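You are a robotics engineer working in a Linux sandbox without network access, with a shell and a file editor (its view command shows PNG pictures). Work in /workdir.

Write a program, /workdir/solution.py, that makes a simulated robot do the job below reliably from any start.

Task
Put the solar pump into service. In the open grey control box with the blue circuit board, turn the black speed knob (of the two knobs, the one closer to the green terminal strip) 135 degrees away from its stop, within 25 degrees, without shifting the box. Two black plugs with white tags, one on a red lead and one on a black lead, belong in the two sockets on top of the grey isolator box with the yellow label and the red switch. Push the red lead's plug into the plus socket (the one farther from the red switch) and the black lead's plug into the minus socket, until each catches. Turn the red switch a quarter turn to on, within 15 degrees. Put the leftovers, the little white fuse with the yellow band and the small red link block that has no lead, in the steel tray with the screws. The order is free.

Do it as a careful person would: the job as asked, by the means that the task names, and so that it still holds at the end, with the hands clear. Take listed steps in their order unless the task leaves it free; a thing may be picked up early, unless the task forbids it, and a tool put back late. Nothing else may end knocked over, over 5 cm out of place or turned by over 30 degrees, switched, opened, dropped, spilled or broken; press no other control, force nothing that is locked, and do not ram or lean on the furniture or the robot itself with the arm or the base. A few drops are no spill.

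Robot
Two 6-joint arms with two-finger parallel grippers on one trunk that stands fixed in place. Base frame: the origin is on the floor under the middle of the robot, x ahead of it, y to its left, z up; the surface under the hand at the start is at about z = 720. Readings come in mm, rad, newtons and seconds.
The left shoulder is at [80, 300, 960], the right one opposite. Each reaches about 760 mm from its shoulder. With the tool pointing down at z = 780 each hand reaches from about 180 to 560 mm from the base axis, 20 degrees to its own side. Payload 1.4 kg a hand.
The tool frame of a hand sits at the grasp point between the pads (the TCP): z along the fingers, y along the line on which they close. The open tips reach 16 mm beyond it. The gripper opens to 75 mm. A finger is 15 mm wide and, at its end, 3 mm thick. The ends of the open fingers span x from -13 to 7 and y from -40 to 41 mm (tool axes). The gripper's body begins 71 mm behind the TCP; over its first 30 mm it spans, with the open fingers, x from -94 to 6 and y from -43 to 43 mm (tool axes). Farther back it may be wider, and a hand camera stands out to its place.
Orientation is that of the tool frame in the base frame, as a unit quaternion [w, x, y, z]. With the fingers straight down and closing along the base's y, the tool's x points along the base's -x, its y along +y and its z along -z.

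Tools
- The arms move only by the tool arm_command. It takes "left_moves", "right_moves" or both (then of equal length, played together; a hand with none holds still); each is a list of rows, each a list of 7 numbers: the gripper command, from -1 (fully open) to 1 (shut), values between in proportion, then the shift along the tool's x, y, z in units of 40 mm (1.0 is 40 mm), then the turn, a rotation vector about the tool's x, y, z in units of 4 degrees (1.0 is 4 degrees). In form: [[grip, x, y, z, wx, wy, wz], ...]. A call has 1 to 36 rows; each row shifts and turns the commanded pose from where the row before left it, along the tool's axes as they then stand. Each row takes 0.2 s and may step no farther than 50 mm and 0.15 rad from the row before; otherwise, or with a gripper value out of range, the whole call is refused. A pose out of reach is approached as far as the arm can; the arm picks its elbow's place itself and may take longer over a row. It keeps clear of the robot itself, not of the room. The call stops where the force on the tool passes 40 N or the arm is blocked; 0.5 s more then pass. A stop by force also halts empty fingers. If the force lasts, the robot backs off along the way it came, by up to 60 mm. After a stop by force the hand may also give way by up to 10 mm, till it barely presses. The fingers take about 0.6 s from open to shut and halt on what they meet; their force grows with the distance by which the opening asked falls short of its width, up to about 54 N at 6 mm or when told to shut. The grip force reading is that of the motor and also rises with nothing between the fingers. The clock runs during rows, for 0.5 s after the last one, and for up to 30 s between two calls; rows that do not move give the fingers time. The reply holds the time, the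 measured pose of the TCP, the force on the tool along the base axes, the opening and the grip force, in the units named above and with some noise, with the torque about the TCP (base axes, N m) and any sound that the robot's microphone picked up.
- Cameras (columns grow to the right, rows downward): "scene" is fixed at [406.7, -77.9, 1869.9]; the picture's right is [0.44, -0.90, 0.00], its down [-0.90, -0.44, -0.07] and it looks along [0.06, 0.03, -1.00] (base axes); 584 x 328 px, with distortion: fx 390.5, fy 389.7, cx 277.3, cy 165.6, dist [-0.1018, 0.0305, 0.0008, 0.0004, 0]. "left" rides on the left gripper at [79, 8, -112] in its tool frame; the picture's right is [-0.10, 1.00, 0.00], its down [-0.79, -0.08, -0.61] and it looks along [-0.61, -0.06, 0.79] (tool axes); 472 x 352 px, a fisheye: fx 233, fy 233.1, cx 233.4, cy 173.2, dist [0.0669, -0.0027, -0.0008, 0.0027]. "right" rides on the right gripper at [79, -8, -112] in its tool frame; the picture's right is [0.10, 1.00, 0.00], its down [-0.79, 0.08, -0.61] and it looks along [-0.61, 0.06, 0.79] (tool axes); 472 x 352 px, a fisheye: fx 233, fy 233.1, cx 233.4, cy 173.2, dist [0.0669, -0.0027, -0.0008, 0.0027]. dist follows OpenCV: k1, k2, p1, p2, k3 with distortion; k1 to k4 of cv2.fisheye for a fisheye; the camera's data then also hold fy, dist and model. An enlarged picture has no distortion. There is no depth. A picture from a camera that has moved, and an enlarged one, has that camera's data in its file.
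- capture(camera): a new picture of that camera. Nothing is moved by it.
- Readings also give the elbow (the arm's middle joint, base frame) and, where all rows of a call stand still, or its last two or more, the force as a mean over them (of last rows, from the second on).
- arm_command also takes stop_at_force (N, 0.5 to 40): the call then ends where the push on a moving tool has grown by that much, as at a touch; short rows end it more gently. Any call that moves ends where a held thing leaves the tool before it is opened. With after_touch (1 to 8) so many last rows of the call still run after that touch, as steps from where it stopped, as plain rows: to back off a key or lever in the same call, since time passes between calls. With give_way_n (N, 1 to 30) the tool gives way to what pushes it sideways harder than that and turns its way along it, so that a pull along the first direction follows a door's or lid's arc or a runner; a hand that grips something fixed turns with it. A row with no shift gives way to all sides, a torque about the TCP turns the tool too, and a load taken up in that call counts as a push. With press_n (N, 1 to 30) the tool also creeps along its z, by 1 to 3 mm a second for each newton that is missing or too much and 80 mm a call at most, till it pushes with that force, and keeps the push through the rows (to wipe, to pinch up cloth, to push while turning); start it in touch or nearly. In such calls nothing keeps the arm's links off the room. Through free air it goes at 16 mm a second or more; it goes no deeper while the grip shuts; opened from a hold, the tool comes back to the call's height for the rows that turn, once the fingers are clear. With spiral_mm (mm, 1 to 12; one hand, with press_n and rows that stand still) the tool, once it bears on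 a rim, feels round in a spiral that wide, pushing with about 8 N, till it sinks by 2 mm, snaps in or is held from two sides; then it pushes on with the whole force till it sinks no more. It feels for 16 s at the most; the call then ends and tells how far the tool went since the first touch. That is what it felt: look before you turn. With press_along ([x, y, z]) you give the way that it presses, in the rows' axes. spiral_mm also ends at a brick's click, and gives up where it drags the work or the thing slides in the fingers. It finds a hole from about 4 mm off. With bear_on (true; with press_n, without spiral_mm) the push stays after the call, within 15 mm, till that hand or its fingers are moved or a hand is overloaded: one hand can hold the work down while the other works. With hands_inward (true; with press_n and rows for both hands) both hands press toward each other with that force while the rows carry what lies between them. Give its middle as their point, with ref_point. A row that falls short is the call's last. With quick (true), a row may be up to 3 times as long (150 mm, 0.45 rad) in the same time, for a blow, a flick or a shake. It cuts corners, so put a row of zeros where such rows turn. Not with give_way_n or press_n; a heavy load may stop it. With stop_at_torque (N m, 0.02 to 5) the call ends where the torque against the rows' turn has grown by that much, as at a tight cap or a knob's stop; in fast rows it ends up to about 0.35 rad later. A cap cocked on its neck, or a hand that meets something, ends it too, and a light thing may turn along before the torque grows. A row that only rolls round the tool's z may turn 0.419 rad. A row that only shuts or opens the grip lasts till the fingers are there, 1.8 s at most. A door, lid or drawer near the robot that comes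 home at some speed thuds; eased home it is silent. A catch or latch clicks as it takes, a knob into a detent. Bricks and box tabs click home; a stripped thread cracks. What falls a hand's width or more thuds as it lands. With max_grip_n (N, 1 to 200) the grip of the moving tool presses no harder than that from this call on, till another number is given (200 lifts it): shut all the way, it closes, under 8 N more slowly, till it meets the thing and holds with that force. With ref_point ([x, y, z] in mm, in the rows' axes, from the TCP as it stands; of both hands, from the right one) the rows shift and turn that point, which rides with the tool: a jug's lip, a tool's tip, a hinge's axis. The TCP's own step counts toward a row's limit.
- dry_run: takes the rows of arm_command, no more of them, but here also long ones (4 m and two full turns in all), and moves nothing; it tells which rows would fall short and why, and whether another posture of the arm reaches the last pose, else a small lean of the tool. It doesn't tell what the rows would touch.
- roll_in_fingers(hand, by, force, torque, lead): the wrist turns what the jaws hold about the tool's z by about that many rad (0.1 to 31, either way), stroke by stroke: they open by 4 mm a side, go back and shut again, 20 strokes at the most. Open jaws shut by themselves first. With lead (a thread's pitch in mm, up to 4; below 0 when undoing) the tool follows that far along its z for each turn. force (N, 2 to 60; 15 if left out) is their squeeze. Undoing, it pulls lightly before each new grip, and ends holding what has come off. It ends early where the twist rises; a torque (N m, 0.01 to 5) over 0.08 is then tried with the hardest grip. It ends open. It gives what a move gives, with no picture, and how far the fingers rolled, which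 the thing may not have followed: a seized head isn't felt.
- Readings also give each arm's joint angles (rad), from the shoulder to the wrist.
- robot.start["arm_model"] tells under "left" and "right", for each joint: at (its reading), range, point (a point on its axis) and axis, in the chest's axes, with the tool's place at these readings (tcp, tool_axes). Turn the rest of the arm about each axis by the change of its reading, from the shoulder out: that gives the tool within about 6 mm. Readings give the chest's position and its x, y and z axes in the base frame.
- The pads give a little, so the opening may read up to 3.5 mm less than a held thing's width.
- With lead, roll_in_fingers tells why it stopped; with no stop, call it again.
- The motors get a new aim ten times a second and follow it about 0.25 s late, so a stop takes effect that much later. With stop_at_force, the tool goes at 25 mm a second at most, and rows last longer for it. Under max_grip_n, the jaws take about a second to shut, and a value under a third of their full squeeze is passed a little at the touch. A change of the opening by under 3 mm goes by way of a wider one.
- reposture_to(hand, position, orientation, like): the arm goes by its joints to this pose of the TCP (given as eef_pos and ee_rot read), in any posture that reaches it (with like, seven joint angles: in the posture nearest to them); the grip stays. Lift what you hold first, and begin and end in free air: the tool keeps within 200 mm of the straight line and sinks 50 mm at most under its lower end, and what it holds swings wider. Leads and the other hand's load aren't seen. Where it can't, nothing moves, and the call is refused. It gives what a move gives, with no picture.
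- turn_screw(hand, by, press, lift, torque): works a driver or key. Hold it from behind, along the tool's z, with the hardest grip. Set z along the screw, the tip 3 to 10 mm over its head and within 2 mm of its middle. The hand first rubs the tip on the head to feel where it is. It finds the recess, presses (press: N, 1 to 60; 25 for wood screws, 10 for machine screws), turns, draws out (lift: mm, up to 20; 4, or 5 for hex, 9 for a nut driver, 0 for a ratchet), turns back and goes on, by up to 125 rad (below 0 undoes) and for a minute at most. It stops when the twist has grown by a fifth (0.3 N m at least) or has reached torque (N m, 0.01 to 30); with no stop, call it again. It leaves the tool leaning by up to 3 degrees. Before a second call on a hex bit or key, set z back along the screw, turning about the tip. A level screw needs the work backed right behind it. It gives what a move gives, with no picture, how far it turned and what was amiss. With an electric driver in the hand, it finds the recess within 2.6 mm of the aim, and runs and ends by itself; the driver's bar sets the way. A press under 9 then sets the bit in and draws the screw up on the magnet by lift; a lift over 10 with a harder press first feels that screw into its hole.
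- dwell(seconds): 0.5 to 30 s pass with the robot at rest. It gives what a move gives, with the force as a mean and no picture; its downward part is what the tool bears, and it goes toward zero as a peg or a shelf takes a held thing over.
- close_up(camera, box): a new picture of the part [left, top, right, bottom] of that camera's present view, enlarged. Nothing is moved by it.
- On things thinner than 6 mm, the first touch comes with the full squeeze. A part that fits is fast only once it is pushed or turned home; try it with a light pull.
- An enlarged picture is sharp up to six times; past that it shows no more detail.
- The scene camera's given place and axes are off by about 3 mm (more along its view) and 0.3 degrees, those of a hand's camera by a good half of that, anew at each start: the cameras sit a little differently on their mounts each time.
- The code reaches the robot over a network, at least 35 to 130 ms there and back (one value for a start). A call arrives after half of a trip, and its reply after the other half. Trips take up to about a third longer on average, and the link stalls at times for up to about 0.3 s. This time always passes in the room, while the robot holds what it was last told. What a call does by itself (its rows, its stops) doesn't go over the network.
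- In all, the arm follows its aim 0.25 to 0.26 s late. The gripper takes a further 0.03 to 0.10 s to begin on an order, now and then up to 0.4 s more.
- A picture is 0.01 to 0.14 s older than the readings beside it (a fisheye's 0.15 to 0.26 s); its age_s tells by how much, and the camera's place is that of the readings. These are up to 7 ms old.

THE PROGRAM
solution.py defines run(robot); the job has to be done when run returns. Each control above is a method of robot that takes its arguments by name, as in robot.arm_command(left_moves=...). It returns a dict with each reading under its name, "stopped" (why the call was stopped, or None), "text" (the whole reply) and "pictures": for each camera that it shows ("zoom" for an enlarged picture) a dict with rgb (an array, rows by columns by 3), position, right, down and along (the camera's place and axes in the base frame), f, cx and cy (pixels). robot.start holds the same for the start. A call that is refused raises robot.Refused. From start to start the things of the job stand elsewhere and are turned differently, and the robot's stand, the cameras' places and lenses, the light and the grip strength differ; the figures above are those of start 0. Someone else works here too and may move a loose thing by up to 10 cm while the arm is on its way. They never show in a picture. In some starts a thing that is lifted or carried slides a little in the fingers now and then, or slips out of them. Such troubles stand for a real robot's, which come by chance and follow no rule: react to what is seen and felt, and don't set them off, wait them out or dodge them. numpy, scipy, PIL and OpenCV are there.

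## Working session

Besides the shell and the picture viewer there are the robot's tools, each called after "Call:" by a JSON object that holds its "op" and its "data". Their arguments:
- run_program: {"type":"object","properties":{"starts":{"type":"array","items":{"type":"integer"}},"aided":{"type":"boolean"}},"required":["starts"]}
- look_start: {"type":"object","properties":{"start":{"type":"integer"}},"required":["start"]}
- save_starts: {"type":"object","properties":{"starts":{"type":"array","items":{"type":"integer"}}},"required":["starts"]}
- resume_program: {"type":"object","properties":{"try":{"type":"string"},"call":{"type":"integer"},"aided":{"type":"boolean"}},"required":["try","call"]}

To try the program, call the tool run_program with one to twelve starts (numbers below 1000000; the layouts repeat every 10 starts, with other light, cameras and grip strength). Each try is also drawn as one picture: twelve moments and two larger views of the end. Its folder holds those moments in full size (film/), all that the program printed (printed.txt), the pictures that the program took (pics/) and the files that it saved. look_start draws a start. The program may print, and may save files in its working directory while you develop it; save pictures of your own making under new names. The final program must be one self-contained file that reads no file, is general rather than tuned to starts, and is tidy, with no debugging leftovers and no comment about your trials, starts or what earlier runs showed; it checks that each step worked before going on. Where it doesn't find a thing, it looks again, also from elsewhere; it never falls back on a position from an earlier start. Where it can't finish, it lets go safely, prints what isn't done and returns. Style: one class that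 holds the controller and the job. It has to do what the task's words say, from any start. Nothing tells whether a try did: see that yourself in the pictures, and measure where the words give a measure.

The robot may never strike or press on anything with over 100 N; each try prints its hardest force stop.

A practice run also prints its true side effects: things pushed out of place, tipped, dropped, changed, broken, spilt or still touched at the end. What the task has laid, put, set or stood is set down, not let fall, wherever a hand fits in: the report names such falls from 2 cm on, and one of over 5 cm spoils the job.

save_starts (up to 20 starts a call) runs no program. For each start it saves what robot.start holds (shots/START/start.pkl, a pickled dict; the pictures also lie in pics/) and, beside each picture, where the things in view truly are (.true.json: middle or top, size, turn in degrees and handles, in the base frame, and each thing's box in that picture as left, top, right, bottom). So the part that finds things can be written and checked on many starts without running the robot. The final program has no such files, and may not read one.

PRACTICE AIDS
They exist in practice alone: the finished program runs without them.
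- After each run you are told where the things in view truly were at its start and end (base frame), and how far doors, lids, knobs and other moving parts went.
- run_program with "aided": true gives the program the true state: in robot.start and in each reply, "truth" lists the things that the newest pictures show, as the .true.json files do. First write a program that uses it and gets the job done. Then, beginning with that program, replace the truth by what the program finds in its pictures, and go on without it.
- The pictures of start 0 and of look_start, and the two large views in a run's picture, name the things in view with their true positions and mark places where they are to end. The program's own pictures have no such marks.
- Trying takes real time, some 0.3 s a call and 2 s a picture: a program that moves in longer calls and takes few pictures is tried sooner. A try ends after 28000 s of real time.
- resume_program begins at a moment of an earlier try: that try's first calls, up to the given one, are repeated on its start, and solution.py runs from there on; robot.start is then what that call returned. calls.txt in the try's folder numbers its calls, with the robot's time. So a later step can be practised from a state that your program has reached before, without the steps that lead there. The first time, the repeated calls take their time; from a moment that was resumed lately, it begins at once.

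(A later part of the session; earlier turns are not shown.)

```bash
cd /workdir; cat src/30_see.py src/35_find.py src/40_handle.py
```

```text
    # ---------------------------------------------------------------- seeing things

    def likeness(self, thing, view, places, span, plane=np.eye(4)):
        """How well a view shows a thing at each of some places, from the tints span mm to either side of its edges."""
        points = thing.edges[:, :3] + span * np.array([-1, 1])[:, None, None] * thing.edges[:, 3:]
        x, y, z = points.reshape(-1, 3).T
        cos, sin = np.cos(np.radians(places[:, 3:])), np.sin(np.radians(places[:, 3:]))
        points = places[:, None, :3] + np.dstack([cos * x - sin * y, sin * x + cos * y, 0 * cos + z])
        rgb, valid = self.sample(view, carry(plane, points))
        inner, outer = np.split(np.log(rgb + np.float32(12)), 2, axis=1)
        valid = np.logical_and(*np.split(valid, 2, axis=1))
        steps = (inner - outer).swapaxes(0, 1) @ thing.tints
        steps *= valid.T[..., None] / np.sqrt(0.6 + np.sum(steps ** 2, -1, keepdims=True))
        sums = np.tensordot(steps, thing.members, (0, 0))
        groups = (sums[:, 0] + np.linalg.norm(sums[:, 1:], axis=1) + 0.03) / (valid @ thing.members + 0.1)
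        needed, hints = np.split(groups, [thing.needed], axis=1)
        return (needed.mean(1) - 0.7 * needed.std(1) + 0.3 * hints.sum(1)) / (1 + 0.3 * hints.shape[1])

    def fit(self, thing, view, place, spread, pivot=(0, 0, 0), count=600, plane=np.eye(4)):
        """The sighting of a thing near a given place that a view bears out best: where it seems to be by its size,
        and its place on the same ray at the given height."""
        best, spread, lever = np.array([place], float), np.array(spread, float), complex(*pivot[:2])
        ray = carry(plane @ level(place), pivot) - self.eye(view)[:3, 3]
        slant = np.r_[ray[:2] / min(ray[2], -1), 1, 0]
        finest, sector = max(thing.span, 1.3 * np.linalg.norm(ray) / view.picture["f"]), spread[3] / 6 + 0.1
        for step in range(9):
            parents = best[np.arange(count if step == 0 else 200) % len(best)]
            places = parents + spread * self.random.uniform(-1, 1, parents.shape)
            places[:len(best)] = best
            swing = lever * (np.exp(1j * np.radians(parents[:, 3])) - np.exp(1j * np.radians(places[:, 3])))
            places[:, :2] += np.c_[swing.real, swing.imag] + (places - parents)[:, 2:3] * slant[:2]
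            scores = self.likeness(thing, view, places, max(finest, min(0.6 * spread[0], 3.0)), plane)
            ranked = places[np.argsort(-scores)]
            leaders = np.sort(np.unique(ranked[:, 3] // sector, return_index=True)[1])
            best, spread = ranked[leaders[:max(1, 12 - 3 * step)]], np.minimum(0.6 * spread, [6, 6, 6, 9])
        return Record(seeming=best[0], place=best[0] + (place[2] - best[0, 2]) * slant,
                      score=thing.trust * scores.max(), view=view, look=thing)

    def seeds(self, seed, view, middle, radius, count=5):
        """The places in a view where a tinted blob or ring stands out most from its surroundings."""
        height = BENCH + seed.at[2] if middle is None else middle[2]
        top = self.top_view(view, height, 0.5 if seed.hollow else min(seed.size / 4, 3.0), middle, radius)
        if not top:
            return []
        layer, size = top.log @ seed.tint.astype(np.float32), seed.size / top.scale
        strength = local_mean(layer, top.valid, size) - local_mean(layer, top.valid, 2.2 * size)
        if seed.hollow:
            off = np.hypot(*np.mgrid[-2 * size:2 * size + 1, -2 * size:2 * size + 1]) - size
            lines = np.tanh(3 * (layer - blur(layer, 3)))
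            strength = cv2.filter2D(lines, -1, np.float32((1 - (off / 1.5) ** 2) * np.exp(-(off / 1.5) ** 2 / 2)))
        strength = strength * top.valid
        rows, columns = np.nonzero((strength == cv2.dilate(strength, np.ones((2 * int(size) + 3,) * 2))) & (strength > 0))
        best = np.argsort(-strength[rows, columns])[:count]
        return self.spot(top, columns[best], rows[best])

    def red_patches(self, view, middle):
        """Sightings of a link block that has tumbled near a point and lies any way up: red patches of its size."""
        top, found = self.top_view(view, BENCH + 8, 0.5, middle, 190), []
        if top.valid.any():
            redness = blur(top.log @ np.float32(RED), 1)
            red = np.uint8((redness > np.median(redness[top.valid]) + 1.0) & top.valid)
            red = cv2.morphologyEx(red, cv2.MORPH_CLOSE, cv2.getStructuringElement(cv2.MORPH_ELLIPSE, (17, 17)))
            inside = cv2.erode(np.uint8(top.valid), np.ones((5, 5)))
            for outline in cv2.findContours(red, cv2.RETR_EXTERNAL, cv2.CHAIN_APPROX_NONE)[0]:
                centre, sides, turn = cv2.minAreaRect(outline)
                width, length = top.scale * np.sort(sides)
                if 5.5 < width < 22 and 25 < length < 38 and inside[outline[:, 0, 1], outline[:, 0, 0]].all():
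                    place = np.r_[self.spot(top, *centre)[:2], BENCH, turn + 90 * (sides[1] > sides[0])]
                    found.append(Record(seeming=place, place=place, score=LINK.good, view=view, look=LINK))
        return found

    def sightings(self, thing, views, middle=None, radius=None):
        """The places at which views may show a thing, with their scores."""
        views, found = list(filter(None, views)), []
        if thing is LINK and thing.name in self.places:
            found = [patch for view in views for patch in self.red_patches(view, self.places[thing.name])]
        for look in (thing, *thing.other_looks):
            seed = look.seed
            for view in views:
                for point in self.seeds(seed, view, middle, radius):
                    count = int(200 * max(4, seed.reach, look.depth) * (1 if middle is None else 3))
                    found.append(self.fit(look, view, [*(point - seed.at), 0],
                                          [seed.reach, seed.reach, look.depth, 180], seed.at, count))
        return found

    def side_fit(self, thing, view, frame, spread):
        """Fits an outline in the plane through a frame's x axis that faces the camera. Returns score and pose."""
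        along = frame[:3, 0]
        across = unit(np.cross(self.eye(view)[:3, 3] - frame[:3, 3], along))
        plane = pose(frame[:3, 3], np.c_[along, across, np.cross(along, across)])
        sighting = self.fit(thing, view, np.zeros(4), spread, count=6000, plane=plane)
        return sighting.score, plane @ level(sighting.place)

    def tints_at(self, sighting, points, tint):
        rgb = self.sample(sighting.view, carry(level(sighting.seeming), points))[0]
        return np.log(rgb + 12.0) @ tint

    def lead_colour(self, sighting):
        """The colour of the lead at what was taken for a plug, or None if its body is not dark."""
        def patch(first, last, half_width, tint):
            x, y = np.meshgrid(np.arange(first, last), np.arange(-half_width, half_width + 0.1, 0.5))
            return self.tints_at(sighting, np.dstack([x, y, 0 * x + 8]), tint)

        if np.median(patch(-83, -69, 1, BRIGHT)) - np.percentile(patch(-55, -12, 7, BRIGHT), 30) < 1.5:
            return None
        return "red" if np.median(patch(-98, -88, 3, RED).max(0)) > 0.9 else "black"

    def pointer_angle(self, sighting):
        """Where the white line on the speed knob points, in the frame of the knobs."""
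        face = self.fit(KNOB_FACE, sighting.view, sighting.seeming, [1.2, 1.2, 0, 0])
        directions = np.array([heading(angle) for angle in range(0, 360, 2)])
        points = KNOBS.seed.at + np.multiply.outer([2.2, 2.8, 3.4], directions)
        profile = self.tints_at(face, points, BRIGHT).mean(0)
        return bearing(np.maximum(profile - (profile.max() + np.median(profile)) / 2, 0) @ directions)

    # ---------------------------------------------------------------- finding things

    def viewpoint(self, hand, point, distance, swing=0.0, least_tilt=0):
        """A pose that has a point in clear view of the hand's camera, as steep as the arm reaches, or None."""
        past_stand = about("y", np.clip((STAND_FRONT + 130 - point[0]) / 4, 0, 30))
        for tilt in range(least_tilt, 75, 5):
            axes = past_stand @ pointing(self.outward(hand, point) + swing, tilt)
            goal = pose(point - axes @ [79 - 0.21 * distance, 0, distance - 117], axes)
            if self.reaches(hand, goal, margin=0.1):
                return goal
        return None

    def look(self, point, radius, hand=None, swing=0, tilt=0):
        """An enlarged view from the given hand, or else from the one that is best placed, or None."""
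        hands = [hand] if hand else [hand for hand in HANDS if self.arms[hand].load] or (
            HANDS if point[1] > 40 else HANDS[::-1])
        for hand in hands:
            goal = self.viewpoint(hand, point, 215 + 0.7 * radius, swing, tilt)
            if goal is not None:
                self.park(other(hand))
                if not self.arms[hand].load:
                    self.open_to(hand, FULL_OPENING)
                self.travel(hand, goal)
                return self.zoom(hand, point, radius)
        return None

    def in_a_box(self, sighting):
        """Whether what was seen belongs to the control box or the isolator."""
        point = carry(level(sighting.place), sighting.look.middle)
        ray = self.eye(sighting.view)[:3, 3] - point
        for box in (KNOBS, ISOLATOR):
            if box.name in self.places:
                spot = carry(np.linalg.inv(level(self.places[box.name])), point + 40 * ray / ray[2])[:2]
                if (box.footprint[0] < spot).all() and (spot < box.footprint[1]).all():
                    return True
        return False

    def shortlist(self, thing, sightings, least):
        """The best sightings of a thing that lie apart from each other."""
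        kept = []
        for sighting in sorted(sightings, key=lambda sighting: -sighting.score):
            if (sighting.score < least or any(np.linalg.norm(sighting.place[:2] - old.place[:2]) < 20 for old in kept)
                    or thing.loose and self.in_a_box(sighting)):
                continue
            if not thing.lead or self.lead_colour(sighting) == thing.lead:
                kept.append(sighting)
        return kept[:4]

    def recognise(self, thing, view, place, reach, strictness=1.0):
        """The sighting of a thing within reach of a place in a close view, or None."""
        if view is None:
            return None
        seen = self.sightings(thing, [view], carry(level(place), thing.seed.at), reach + thing.seed.reach)
        seen += [self.fit(look, view, place, [10, 10, look.depth, 10], thing.middle, 4000)
                 for look in (thing, *thing.other_looks)]
        return next(iter(self.shortlist(thing, seen, strictness * thing.good)), None)

    def searches(self, thing):
        """Views in which to look for a thing, from ever wider searches."""
        last = self.places.get(thing.name)
        yield self.views if last is None else [self.look(carry(level(last), thing.middle), 170)]
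        self.park(*HANDS)
        yield self.scene_views()
        points = [np.array([x, y, BENCH]) for x in (260, 430, 600) for y in (-340, -170, 0, 170, 340)]
        for point in sorted(points, key=lambda point: 0 if last is None else np.linalg.norm(point - last[:3])):
            yield [self.look(point, 140)]

    def guesses(self, thing):
        if thing.name in self.places:
            yield self.places[thing.name]
        for views in self.searches(thing):
            for sighting in self.shortlist(thing, self.sightings(thing, views), 0.85 * thing.good):
                yield sighting.place

    def find(self, thing):
        """A sighting of a thing that a close view from a hand confirms. The first guesses get several views."""
        tried = []
        for place in self.guesses(thing):
            if any(np.linalg.norm(place - old) < 15 for old in tried[1:]):
                continue
            tried.append(place)
            for swing, tilt in ((0, 0), (-25, 20), (25, 20))[:3 if len(tried) < 4 else 1]:
                view = self.look(carry(level(place), thing.middle), thing.radius + 25, swing=swing, tilt=tilt)
                sighting = self.recognise(thing, view, place, 30)
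                if sighting:
                    self.places[thing.name] = sighting.place
                    return sighting
        raise LookupError(f"the {thing.name} was not found")

    # ---------------------------------------------------------------- picking and placing

    @staticmethod
    def grip(thing, flip, lean, side=0.0):
        """The tool's pose in a thing's frame, with the fingers across it and their tips just over the bench."""
        axes = about("x", side) @ pointing(flip, lean)
        half = thing.width / 2 + 9
        lowest = min((axes @ [x, y, 0])[2] for x in (-7.5, 7.5) for y in (-half, half))
        depth = (thing.hold[2] + lowest) / -axes[2, 2]
        return pose(thing.hold - axes @ [-1, 0, FINGER_TIP - depth], axes)

    @staticmethod
    def turned(thing, place, degrees):
        """The pose of a thing that is turned about the point at which it is held."""
        return level(place) @ pose(thing.hold, about("z", degrees)) @ pose(np.negative(thing.hold))

    @staticmethod
    def backed_off(tool):
        return shifted(tool, 25 * UP - 75 * tool[:3, 2])

    def pick_ups(self, thing, place, hands=HANDS, leans=None):
        """The ways to pick a thing up, the plainest first. The closing fingers take up a little skew."""
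        leans = leans or [(flip, lean) for flip in (0, 180) for lean in range(-30, 50, 10)]
        ways = [Record(hand=hand, hold=self.grip(thing, flip, lean, side), skew=skew,
                       cost=abs(lean) / 10 + abs(side) / 3 + abs(skew) / 5)
                for hand in hands for flip, lean in leans for side in (0, -8, 8) for skew in (0, -12, 12)]
        for way in sorted(ways, key=lambda way: way.cost):
            tool = self.turned(thing, place, way.skew) @ way.hold
            if self.reaches(way.hand, tool, shifted(tool, 30 * UP), self.backed_off(tool), margin=0.06):
                yield way

    def first_reached(self, hand, hold, goals):
        """The first of some goals at which a hand can set down what it holds, or None."""
        for goal in goals:
            tool = level(goal.place) @ hold
            if self.reaches(hand, tool, shifted(tool, 40 * UP), margin=0.06):
                return goal
        return None

    def plan(self, thing, place, goals):
        """The cheapest way to pick a thing up that lets it be set down at one of the goals, or None."""
        best, cost = None, np.inf
        for way in self.pick_ups(thing, place):
            if way.cost + goals[0].cost >= cost:
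                break
            goal = self.first_reached(way.hand, way.hold, [goal for goal in goals if way.cost + goal.cost < cost])
            if goal:
                best, cost = way, way.cost + goal.cost
        return best

    def holds(self, hand, thing):
        return thing.thinnest < self.opening(hand) < thing.width + 3.5

    def check_load(self, hand):
        """Notes where a thing was lost if it is no longer in the fingers."""
        arm = self.arms[hand]
        if arm.load and not self.holds(hand, arm.load):
            thing, arm.load = arm.load, None
            self.places[thing.name] = np.r_[self.tool(hand)[:2, 3] - thing.middle[:2], BENCH, 0]
            raise RuntimeError(f"the {thing.name} slipped from the fingers")

    def hover(self, thing, place, way):
        """Takes the open hand over a thing and returns its sighting from there, or None."""
        self.park(other(way.hand))
        self.open_to(way.hand, FULL_OPENING)
        self.travel(way.hand, self.backed_off(self.turned(thing, place, way.skew) @ way.hold))
        view = self.zoom(way.hand, carry(level(place), thing.middle), thing.radius + 25)
        return self.recognise(thing, view, place, 20, 0.85)

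    def pick(self, thing, place, way):
        hand, arm = way.hand, self.arms[way.hand]
        glimpse = self.hover(thing, place, way)
        seen = (glimpse or self.find(thing)).place
        turn = wrap(seen[3] - place[3], 180)
        if abs(turn) > 8 or np.linalg.norm(seen[:3] - place[:3]) > 30:
            raise RuntimeError(f"the {thing.name} has moved")
        if not glimpse:
            self.hover(thing, place, way)
        tool = self.turned(thing, np.r_[seen[:3], place[3] + turn], way.skew) @ way.hold
        for clearance in (17, 9):
            self.open_to(hand, thing.width + clearance)
            self.approach(hand, tool, 28 * UP)
            if self.tool(hand)[2, 3] - tool[2, 3] < 5.5:
                break
        self.close(hand, thing.squeeze)
        if not self.holds(hand, thing):
            self.open_to(hand, thing.width + 12)
            self.line(hand, shifted(tool, 50 * UP))
            raise RuntimeError(f"the fingers missed the {thing.name}")
        arm.load, arm.hold, arm.origin = thing, way.hold, tool
        self.line(hand, shifted(tool, 50 * UP), step=10)

    def put_down(self, hand, tool):
        """Sets down what a hand holds, with the tool at the given pose."""
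        arm = self.arms[hand]
        thing, frame = arm.load, tool @ np.linalg.inv(arm.hold)
        self.travel(hand, shifted(tool, 45 * UP), 55)
        self.approach(hand, tool, 28 * UP)
        self.places[thing.name] = np.r_[frame[:2, 3], BENCH, bearing(frame[:3, 0])]
        self.open_to(hand, self.opening(hand) + 7.5)
        self.line(hand, shifted(tool, 50 * UP), step=8)

    def clutter(self, view, points):
        """How much a view's brightness changes between neighbours in a grid of points."""
        rgb, valid = self.sample(view, points)
        grey = blur(np.log(rgb + np.float32(12)).mean(2), 0.8)
        return np.where(valid, np.minimum(np.hypot(*np.gradient(grey)), 0.15), 0.05)

    def free_spots(self, thing):
        """Places on the open bench between the arms, in every direction, the emptiest first."""
        middle = np.array([340.0, 0.0, BENCH])
        view, goals = self.zoom("scene", middle, 170), []
        known = [carry(level(self.places[item.name]), item.middle) for item in (FUSE, LINK, TRAY, RED_PLUG, BLACK_PLUG)
                 if item.name in self.places and item.name != thing.name]
        patch = np.dstack([*np.mgrid[-50:51:2, -50:51:2], np.zeros((51, 51))])
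        for spot in [middle + (x, y, 0) for x in (-30, 10, 50) for y in range(-120, 121, 40)]:
            crowding = sum(max(0.0, 130 - np.linalg.norm((spot - place)[:2])) for place in known) / 10
            cost = crowding + 100 * self.clutter(view, spot + patch).mean() + abs(spot[1]) / 100
            goals.append(Record(spot=spot, cost=cost))
        return [Record(place=np.r_[goal.spot - thing.hold[0] * heading(turn), turn], cost=goal.cost)
                for goal in sorted(goals, key=lambda goal: goal.cost)[:4] for turn in range(0, 360, 20)]

    def restage(self, thing, place, suits):
        """Moves a thing to a free spot that suits the next step."""
        goals = [goal for goal in self.free_spots(thing) if suits(goal.place)]
        for goal in goals:
            goal.cost += abs(wrap(goal.place[3] - place[3])) / 40
        goals.sort(key=lambda goal: goal.cost)
        way = goals and self.plan(thing, place, goals)
        if not way:
            raise RuntimeError(f"the {thing.name} is out of reach")
        self.pick(thing, place, way)
        self.put_down(way.hand, level(self.first_reached(way.hand, way.hold, goals).place) @ way.hold)

    def let_go(self, hand):
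        """Puts back whatever a hand still holds and takes the hand out of the way."""
        arm = self.arms[hand]
        if arm.load:
            self.travel(hand, shifted(arm.origin, 45 * UP), min(self.tool(hand)[2, 3] - BENCH + 30, 150))
            self.put_down(hand, arm.origin)
        elif not arm.parked and self.tool(hand)[2, 3] < BENCH + 130:
            self.open_to(hand, max(self.opening(hand), 26.0))
            self.line(hand, shifted(self.tool(hand), 30 * UP - 30 * self.tool(hand)[:3, 2]))
        self.park(hand)
```

```bash
cd /workdir; cat src/50_job.py
```

```text
    # ---------------------------------------------------------------- the leftovers

    def slots(self, thing, tray):
        """Places for a thing along the tray's long sides, the freest first."""
        goals, frame = [], level(tray.place)
        first, last = thing.ends
        taken = [carry(np.linalg.inv(frame) @ level(self.places[item.name]), np.outer(item.ends, [1, 0, 0]))
                 for item in (FUSE, LINK) if item is not thing and item.name in self.places]
        strip = np.dstack([*np.mgrid[-40:40:115j, 17:27:15j], np.full((115, 15), 8)])
        crowding = {side: self.clutter(tray.view, carry(frame, strip * [1, side, 1])).mean() for side in (-1, 1)}
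        for side in (-1, 1):
            narrow = crowding[side] > crowding[-side]
            for facing in (-1, 1):
                for x in (-43 - first, -(first + last) / 2, 43 - last):
                    ends = np.sort(facing * (x + np.array(thing.ends)))
                    if any(0 < side * item[:, 1].mean() < 45 and ends[0] < item[:, 0].max() + 2
                           and ends[1] > item[:, 0].min() - 2 for item in taken):
                        continue
                    spot = carry(frame, [facing * x, side * (32.5 + 3 * narrow - thing.width / 2), 7 + 7 * narrow])
                    goals.append(Record(place=np.r_[spot, tray.place[3] + 90 - 90 * facing],
                                        cost=6 * narrow + 2 * (abs(ends.mean()) < 5)))
        return sorted(goals, key=lambda goal: goal.cost)

    def in_tray(self, place, tray):
        x, y, _ = carry(np.linalg.inv(level(tray.place)), place[:3])
        return abs(x) < 45 and abs(y) < 39

    def lay_in_tray(self, hand, tool, place):
        """Carries a thing low to the tray and sets it down, once the tray is seen to be still in its place."""
        self.travel(hand, shifted(tool, 45 * UP), 55)
        seen = self.recognise(TRAY, self.zoom(hand, place[:3], TRAY.radius + 15), place, 5, 0.9) or self.find(TRAY)
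        shift = seen.place - place
        if np.linalg.norm(shift[:3]) > 12 or abs(wrap(shift[3], 180)) > 6:
            raise RuntimeError("the tray has moved")
        self.put_down(hand, shifted(tool, shift[:3]))

    def clear_away(self, thing):
        for _ in range(4):
            tray, place = self.find(TRAY), self.find(thing).place
            if self.in_tray(place, tray):
                return
            slots = self.slots(thing, tray)
            way = self.plan(thing, place, slots)
            if not way:
                self.restage(thing, place, lambda spot: self.plan(thing, spot, slots))
                continue
            slot = self.first_reached(way.hand, way.hold, slots)
            self.pick(thing, place, way)
            self.lay_in_tray(way.hand, level(slot.place) @ way.hold, tray.place)
        raise RuntimeError(f"the {thing.name} did not stay in the tray")

    # ---------------------------------------------------------------- the knob

    def twist_knob(self, place, degrees):
        """Turns the speed knob clockwise in short strokes, since the box's wall leaves the fingers little room."""
        def grasp(roll, lean):
            along = unit(np.array([np.tan(np.radians(lean)), -np.tan(np.radians(10)), -1.0]))
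            across = unit(np.cross(along, heading(roll - 90)))
            axes = np.c_[np.cross(across, along), across, along]
            return level(place) @ pose(KNOBS.seed.at - 5 * UP - axes @ [2, 0, 11], axes)

        hand = "left"
        lean = next((lean for lean in (20, 25, 30, 35) if self.reaches(
            hand, grasp(24, lean), grasp(-8, lean), margin=0.05)), None)
        if lean is None:
            raise RuntimeError("the knob is out of reach")
        strokes = int(abs(degrees) / 36) + 1
        swing = 0.44 * degrees / strokes
        first = grasp(8 + swing, lean)
        back = -first[:3, 2]
        self.open_to(hand, 23)
        self.travel(hand, shifted(first, 95 * back))
        self.approach(hand, shifted(first, 35 * back), 20 * back)
        glimpse = self.recognise(KNOBS, self.zoom(hand, carry(level(place), KNOBS.middle), 55), place, 10, 0.85)
        place = glimpse.place if glimpse else place
        first, last = grasp(8 + swing, lean), grasp(8 - swing, lean)
        self.approach(hand, first, 45 * back)
        for stroke in range(strokes):
            if stroke:
                self.line(hand, first, step=25)
            if not 8 < self.close(hand, 15) < 20:
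                raise RuntimeError("the fingers missed the knob")
            self.line(hand, last, step=20)
            self.open_to(hand, 23)
        self.line(hand, shifted(last, -60 * last[:3, 2]), step=10)

    def set_knob(self):
        for _ in range(5):
            sighting = self.find(KNOBS)
            pointer = self.pointer_angle(sighting)
            if self.knob_stop is None:
                self.knob_stop = pointer
            missing = wrap(KNOB_TURN - (self.knob_stop - pointer))
            if abs(missing) < 10:
                return
            self.twist_knob(sighting.place, missing)
        raise RuntimeError("the knob did not follow")

    # ---------------------------------------------------------------- the switch

    def switch_angle(self, sighting):
        """How far the switch is turned toward on; its mark faces the box's front when it is off."""
        mark = self.fit(SWITCH_MARK, sighting.view, sighting.seeming, [3, 3, 0, 180], count=8000)
        if mark.score < SWITCH_MARK.good:
            raise RuntimeError("the switch's mark was not seen")
        return wrap(mark.place[3] - sighting.place[3] - 180)

    def turn_switch(self, place, start):
        """Turns the switch partly by swinging the hand, which keeps the gripper's body off the plugs."""
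        hand = "right"

        def grasp(angle, tilt):
            swing = min(0.7 * angle, 45.0)
            axes = pointing(swing, tilt, -bearing(heading(angle - swing) * [np.cos(np.radians(tilt)), 1, 0]))
            return level(place) @ pose(81 * UP - 8 * axes[:, 2], axes)

        tilt = next((tilt for tilt in range(50, 65, 3) if self.reaches(hand, grasp(0, tilt), grasp(90, tilt))), None)
        if tilt is None:
            raise RuntimeError("the switch is out of reach")
        first = grasp(start, tilt)
        self.open_to(hand, 32)
        self.travel(hand, shifted(first, 35 * UP - 20 * first[:3, 2]), 130)
        self.approach(hand, first, 20 * UP - 20 * first[:3, 2])
        if not 6 < self.close(hand, 40) < 22:
            raise RuntimeError("the fingers missed the switch")
        for angle in np.arange(start + 10, 110, 10):
            self.line(hand, grasp(angle, tilt))
            if angle > 60 and "click" in self.reading["text"]:
                break
        self.open_to(hand, 36)
        self.line(hand, shifted(self.tool(hand), 20 * UP - 60 * self.tool(hand)[:3, 2]), step=10)

    def switch_on(self):
        for _ in range(4):
            sighting = self.find(ISOLATOR)
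            angle = self.switch_angle(sighting)
            if abs(angle - SWITCH_TURN) < 9:
                return
            self.turn_switch(sighting.place, np.clip(angle, 0, 70))
        raise RuntimeError("the switch did not follow")

    # ---------------------------------------------------------------- the plugs

    def find_sockets(self):
        """Finds the frames of the free sockets: at the middle of the mouth, x pointing away from the right arm."""
        isolator = self.find(ISOLATOR)
        for lead, mating in self.matings.items():
            if mating.caught:
                continue
            guess = carry(level(isolator.place), SOCKET_PLACES[lead])
            sighting = self.recognise(SOCKET, self.look(guess, 32, "right"), np.r_[guess, 0], 20)
            if sighting or mating.socket is None:
                mouth = sighting.place[:3] if sighting else guess
                mating.socket = pose(mouth, about("z", self.outward("right", mouth)))

    def way_to_plug(self, plug, place):
        """A way for the right hand to take a plug so that it can stand it in a socket, or None."""
        return next(self.pick_ups(plug, place, ["right"], [(180, -22)]), None)

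    def fetch_plug(self, plug):
        def suits(spot):
            ways = (self.way_to_plug(plug, spot + [0, 0, 0, turn]) for turn in (0, -15, 15))
            return all(way and way.cost < 3 for way in ways)

        for _ in range(3):
            place = self.find(plug).place
            way = self.way_to_plug(plug, place)
            if way:
                return self.pick(plug, place, way)
            self.restage(plug, place, suits)
        raise RuntimeError(f"the {plug.name} could not be laid within reach")

    @staticmethod
    def standing(mating, tip, lean=0.0, nod=0.0):
        """The right tool's pose that holds the plug upright with its tip at a point of the socket's frame."""
        return mating.socket @ pose(tip, about("x", lean) @ about("y", nod) @ UPRIGHT) @ mating.hold

    def tip_at(self, mating):
        """Where the held plug's tip is in the socket's frame."""
        return (np.linalg.inv(mating.socket) @ self.tool("right") @ np.linalg.inv(mating.hold))[:3, 3]

    def pushing(self, mating, tip, force, lean=0.0, nod=0.0):
        return self.aim_with("right", self.standing(mating, tip, lean, nod), carry(mating.socket, tip),
                             mating.socket[:3, :3] @ force)

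    def watch_socket(self, socket, azimuth):
        """Takes the left hand's camera to where it sees a socket from the side."""
        point = socket[:3, 3] + 25 * UP
        for turn in range(0, 30, 7):
            goal = self.viewpoint("left", point, 320, azimuth + turn - self.outward("left", point), 55)
            if goal is not None:
                self.open_to("left", FULL_OPENING)
                if gap(self.tool("left"), goal)[0] > 25:
                    self.travel("left", goal, 200)
                return
        raise RuntimeError("the socket cannot be watched")

    def plug_stands(self, socket):
        """Whether a plug stands in a socket."""
        for azimuth in WATCH_AZIMUTHS:
            self.watch_socket(socket, azimuth)
            view = self.zoom("left", socket[:3, 3] + 40 * UP, 62)
            if self.recognise(SOCKET, view, np.r_[socket[:3, 3], 0], 20):
                return False
            if self.side_fit(STANDING_PLUG, view, socket @ pose(-8 * UP, UPRIGHT), [8, 8, 0, 15])[0] > STANDING_PLUG.good:
                return True
            self.park("right")
        raise RuntimeError("the socket was not seen")

    def sight_plug(self, mating):
        """The socket's mouth and the plug's pose from the views of both hands, or None."""
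        plug, mouth = self.tool("right") @ np.linalg.inv(mating.hold), mating.socket[:3, 3]
        mouths, tips, normals = [], [], []
        for hand, spread in (("left", [14, 18, 0, 25]), ("right", [12, 4, 0, 0])):
            view = self.zoom(hand, (mouth + plug[:3, 3]) / 2 + 10 * UP, 55)
            ring_seen = self.recognise(SOCKET, view, np.r_[mouth, 0], 20)
            if not ring_seen:
                return None
            score, outline = self.side_fit(HELD_PLUG, view, plug, spread)
            if score < HELD_PLUG.good:
                return None
            eye = self.eye(view)[:3, 3]
            mouths.append((eye, ring_seen.place[:3]))
            tips.append((eye, outline[:3, 3]))
            normals.append(np.cross(outline[:3, 3] - eye, outline[:3, 0]))
        along = unit(np.cross(*normals))
        swing = np.cross(plug[:3, 0], along * np.sign(along @ plug[:3, 0]))
        return meeting_point(mouths), pose(meeting_point(tips), rotation(swing) @ plug[:3, :3])

    def gauge_plug(self, mating):
        """Measures how the plug sits in the fingers and where the socket is, until the two agree with the aim."""
        planned = np.linalg.inv(PLUG_AXIS) @ self.arms["right"].hold
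        for azimuth, height in zip(WATCH_AZIMUTHS, (52, 60, 45)):
            self.watch_socket(mating.socket, azimuth)
            for _ in range(3):
                self.line("right", self.standing(mating, (0, 0, height)))
                seen = self.sight_plug(mating)
                if not seen:
                    break
                before, mating.socket = mating.hold, pose(seen[0], mating.socket[:3, :3])
                mating.hold = np.linalg.inv(seen[1]) @ self.tool("right")
                shift, turn = gap(np.linalg.inv(mating.hold), np.linalg.inv(planned))
                if shift > 25 or turn > 22:
                    raise RuntimeError("the plug sits badly in the fingers")
                if gap(np.linalg.inv(mating.hold), np.linalg.inv(before))[0] < 3:
                    return
        raise RuntimeError("the plug was not seen over its socket")

    def enter(self, mating):
        """Feels the plug into a socket: tilted, its tip is drawn over the mouth until it dips in, then stood up."""
        hand, phases = "right", np.arange(16) * np.pi / 4
        self.line(hand, self.standing(mating, (-3, 0, 16), nod=12), step=8)
        self.settle(hand, self.standing(mating, (-2, 0, 5), nod=12))
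        self.send(hand, [self.pushing(mating, (-3, 0, z), (0, 0, -push), nod=12)
                         for z, push in ((2, 0), (0, 0.5), (0, 1.5), (0, 2))])
        self.send(hand, [self.pushing(mating, (min(0, phase - 3), 0, -1),
                                      (min(2.5, 0.4 * phase), 0.8 * np.sin(phase), -3), nod=12) for phase in phases])
        tip = np.r_[self.tip_at(mating)[:2], -1.5]
        self.send(hand, [self.pushing(mating, tip, (2.5 * share, 0.8 * np.sin(phase), -4), nod=12 * share)
                         for phase, share in zip(phases, np.linspace(1, 0, 16))])
        self.wiggle(mating, -6, -6, -3)
        return self.tip_at(mating)[2] < -2.0

    def wiggle(self, mating, first, last, after, along=UP):
        """Rocks the plug about its tip while the upward force goes from first to last, and ends with after."""
        tip, phases = self.tip_at(mating) + UP, np.arange(24) * np.pi / 4
        aims = [self.pushing(mating, tip, force * along, 2 * np.sin(phase), 2 * np.cos(phase))
                for phase, force in zip(phases, np.linspace(first, last, 24))]
        self.send("right", aims + [self.pushing(mating, tip, after * along)])

    def seat(self, mating):
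        """Pushes the plug in until it snaps. A hard push slants away from the arm, which spares the wrist, and
        against the way the plug tips in the fingers. If nothing is heard, a light pull tells whether it has caught."""
        snaps, entry = self.snaps, self.tip_at(mating)[:2]
        for force in (16, 20, 23, 26, 28, 30):
            slant = np.clip(0.04 * (self.tip_at(mating)[:2] - entry) - [0.03 * (force - 14), 0], -0.33, 0.33)
            self.wiggle(mating, -4, -force, -3, np.r_[slant, 1])
            if self.snaps > snaps:
                mating.caught = True
                return True
        tip = self.tip_at(mating)
        self.send("right", [self.pushing(mating, tip, force * UP) for force in range(-2, 8)])
        mating.caught = tip[2] < -6.5 and self.tip_at(mating)[2] - tip[2] < 4
        return mating.caught

    def release_plug(self, mating):
        self.send("right", [self.pushing(mating, self.tip_at(mating) * [0.3, 0.3, 1], -UP)], rest=2)
        self.open_to("right", 30)
        self.line("right", shifted(self.tool("right"), -70 * self.tool("right")[:3, 2]), step=10)

    def insert(self, plug, mating):
        hand = "right"
        self.fetch_plug(plug)
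        mating.hold, mating.caught = np.linalg.inv(PLUG_AXIS) @ self.arms[hand].hold, False
        self.travel(hand, self.standing(mating, (-90, 0, 52)), 110)
        try:
            for _ in range(4):
                self.gauge_plug(mating)
                if self.enter(mating) and self.seat(mating):
                    del self.places[plug.name]
                    return self.release_plug(mating)
                self.wiggle(mating, 0, 3, 0)
                self.line(hand, self.standing(mating, np.r_[self.tip_at(mating)[:2], 25]), step=8)
            raise RuntimeError(f"the {plug.name} did not catch")
        finally:
            if self.arms[hand].load:
                self.line(hand, self.standing(mating, (0, 0, 52)), self.standing(mating, (-90, 0, 52)))

    def press_home(self, plug, mating):
        """Takes hold of a plug that stands loose in its socket and seats it."""
        hand, tool = "right", self.standing(mating, -5 * UP)
        self.open_to(hand, 34)
        self.travel(hand, shifted(tool, -70 * tool[:3, 2]), 110)
        self.approach(hand, tool, -40 * tool[:3, 2])
        self.close(hand, plug.squeeze)
        if self.holds(hand, plug):
            self.seat(mating)
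        self.release_plug(mating)

    def plug_in(self, plug):
        mating = self.matings[plug.lead]
        if mating.socket is None or mating.hold is not None and not mating.caught:
            self.find_sockets()
        for _ in range(4):
            if mating.hold is None or not self.plug_stands(mating.socket):
                self.insert(plug, mating)
            elif mating.caught:
                return
            else:
                self.press_home(plug, mating)
        raise RuntimeError(f"the {plug.name} did not stay in its socket")

    # ---------------------------------------------------------------- the whole job

    def recover(self):
        """Frees both hands, the empty one first; twice over, since either arm may be in the other's way."""
        for hand in 2 * sorted(HANDS, key=lambda hand: self.arms[hand].load is not None):
            with suppress(*self.troubles):
                self.let_go(hand)

    def attempt(self, step, *arguments, tries=6):
        """Runs a step until it has worked. Returns what stood in its way last, or None."""
        while tries > 0:
            try:
                step(*arguments)
                return None
            except self.troubles as error:
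                trouble, tries = str(error), tries - (3 if isinstance(error, LookupError) else 1)
                self.recover()
        return trouble

    def run(self):
        self.attempt(self.calibrate)
        for task, *step in (("turn the speed knob", self.set_knob),
                            ("put the fuse in the tray", self.clear_away, FUSE),
                            ("put the link block in the tray", self.clear_away, LINK),
                            ("push the red lead's plug in", self.plug_in, RED_PLUG),
                            ("push the black lead's plug in", self.plug_in, BLACK_PLUG),
                            ("turn the switch on", self.switch_on),
                            ("check the red lead's plug", self.plug_in, RED_PLUG),
                            ("check the black lead's plug", self.plug_in, BLACK_PLUG)):
            trouble = self.attempt(*step)
            print(f"Not done: {task} ({trouble})." if trouble else f"Done: {task}.")
        self.attempt(self.park, *HANDS)


def run(robot):
    PumpJob(robot).run()
```

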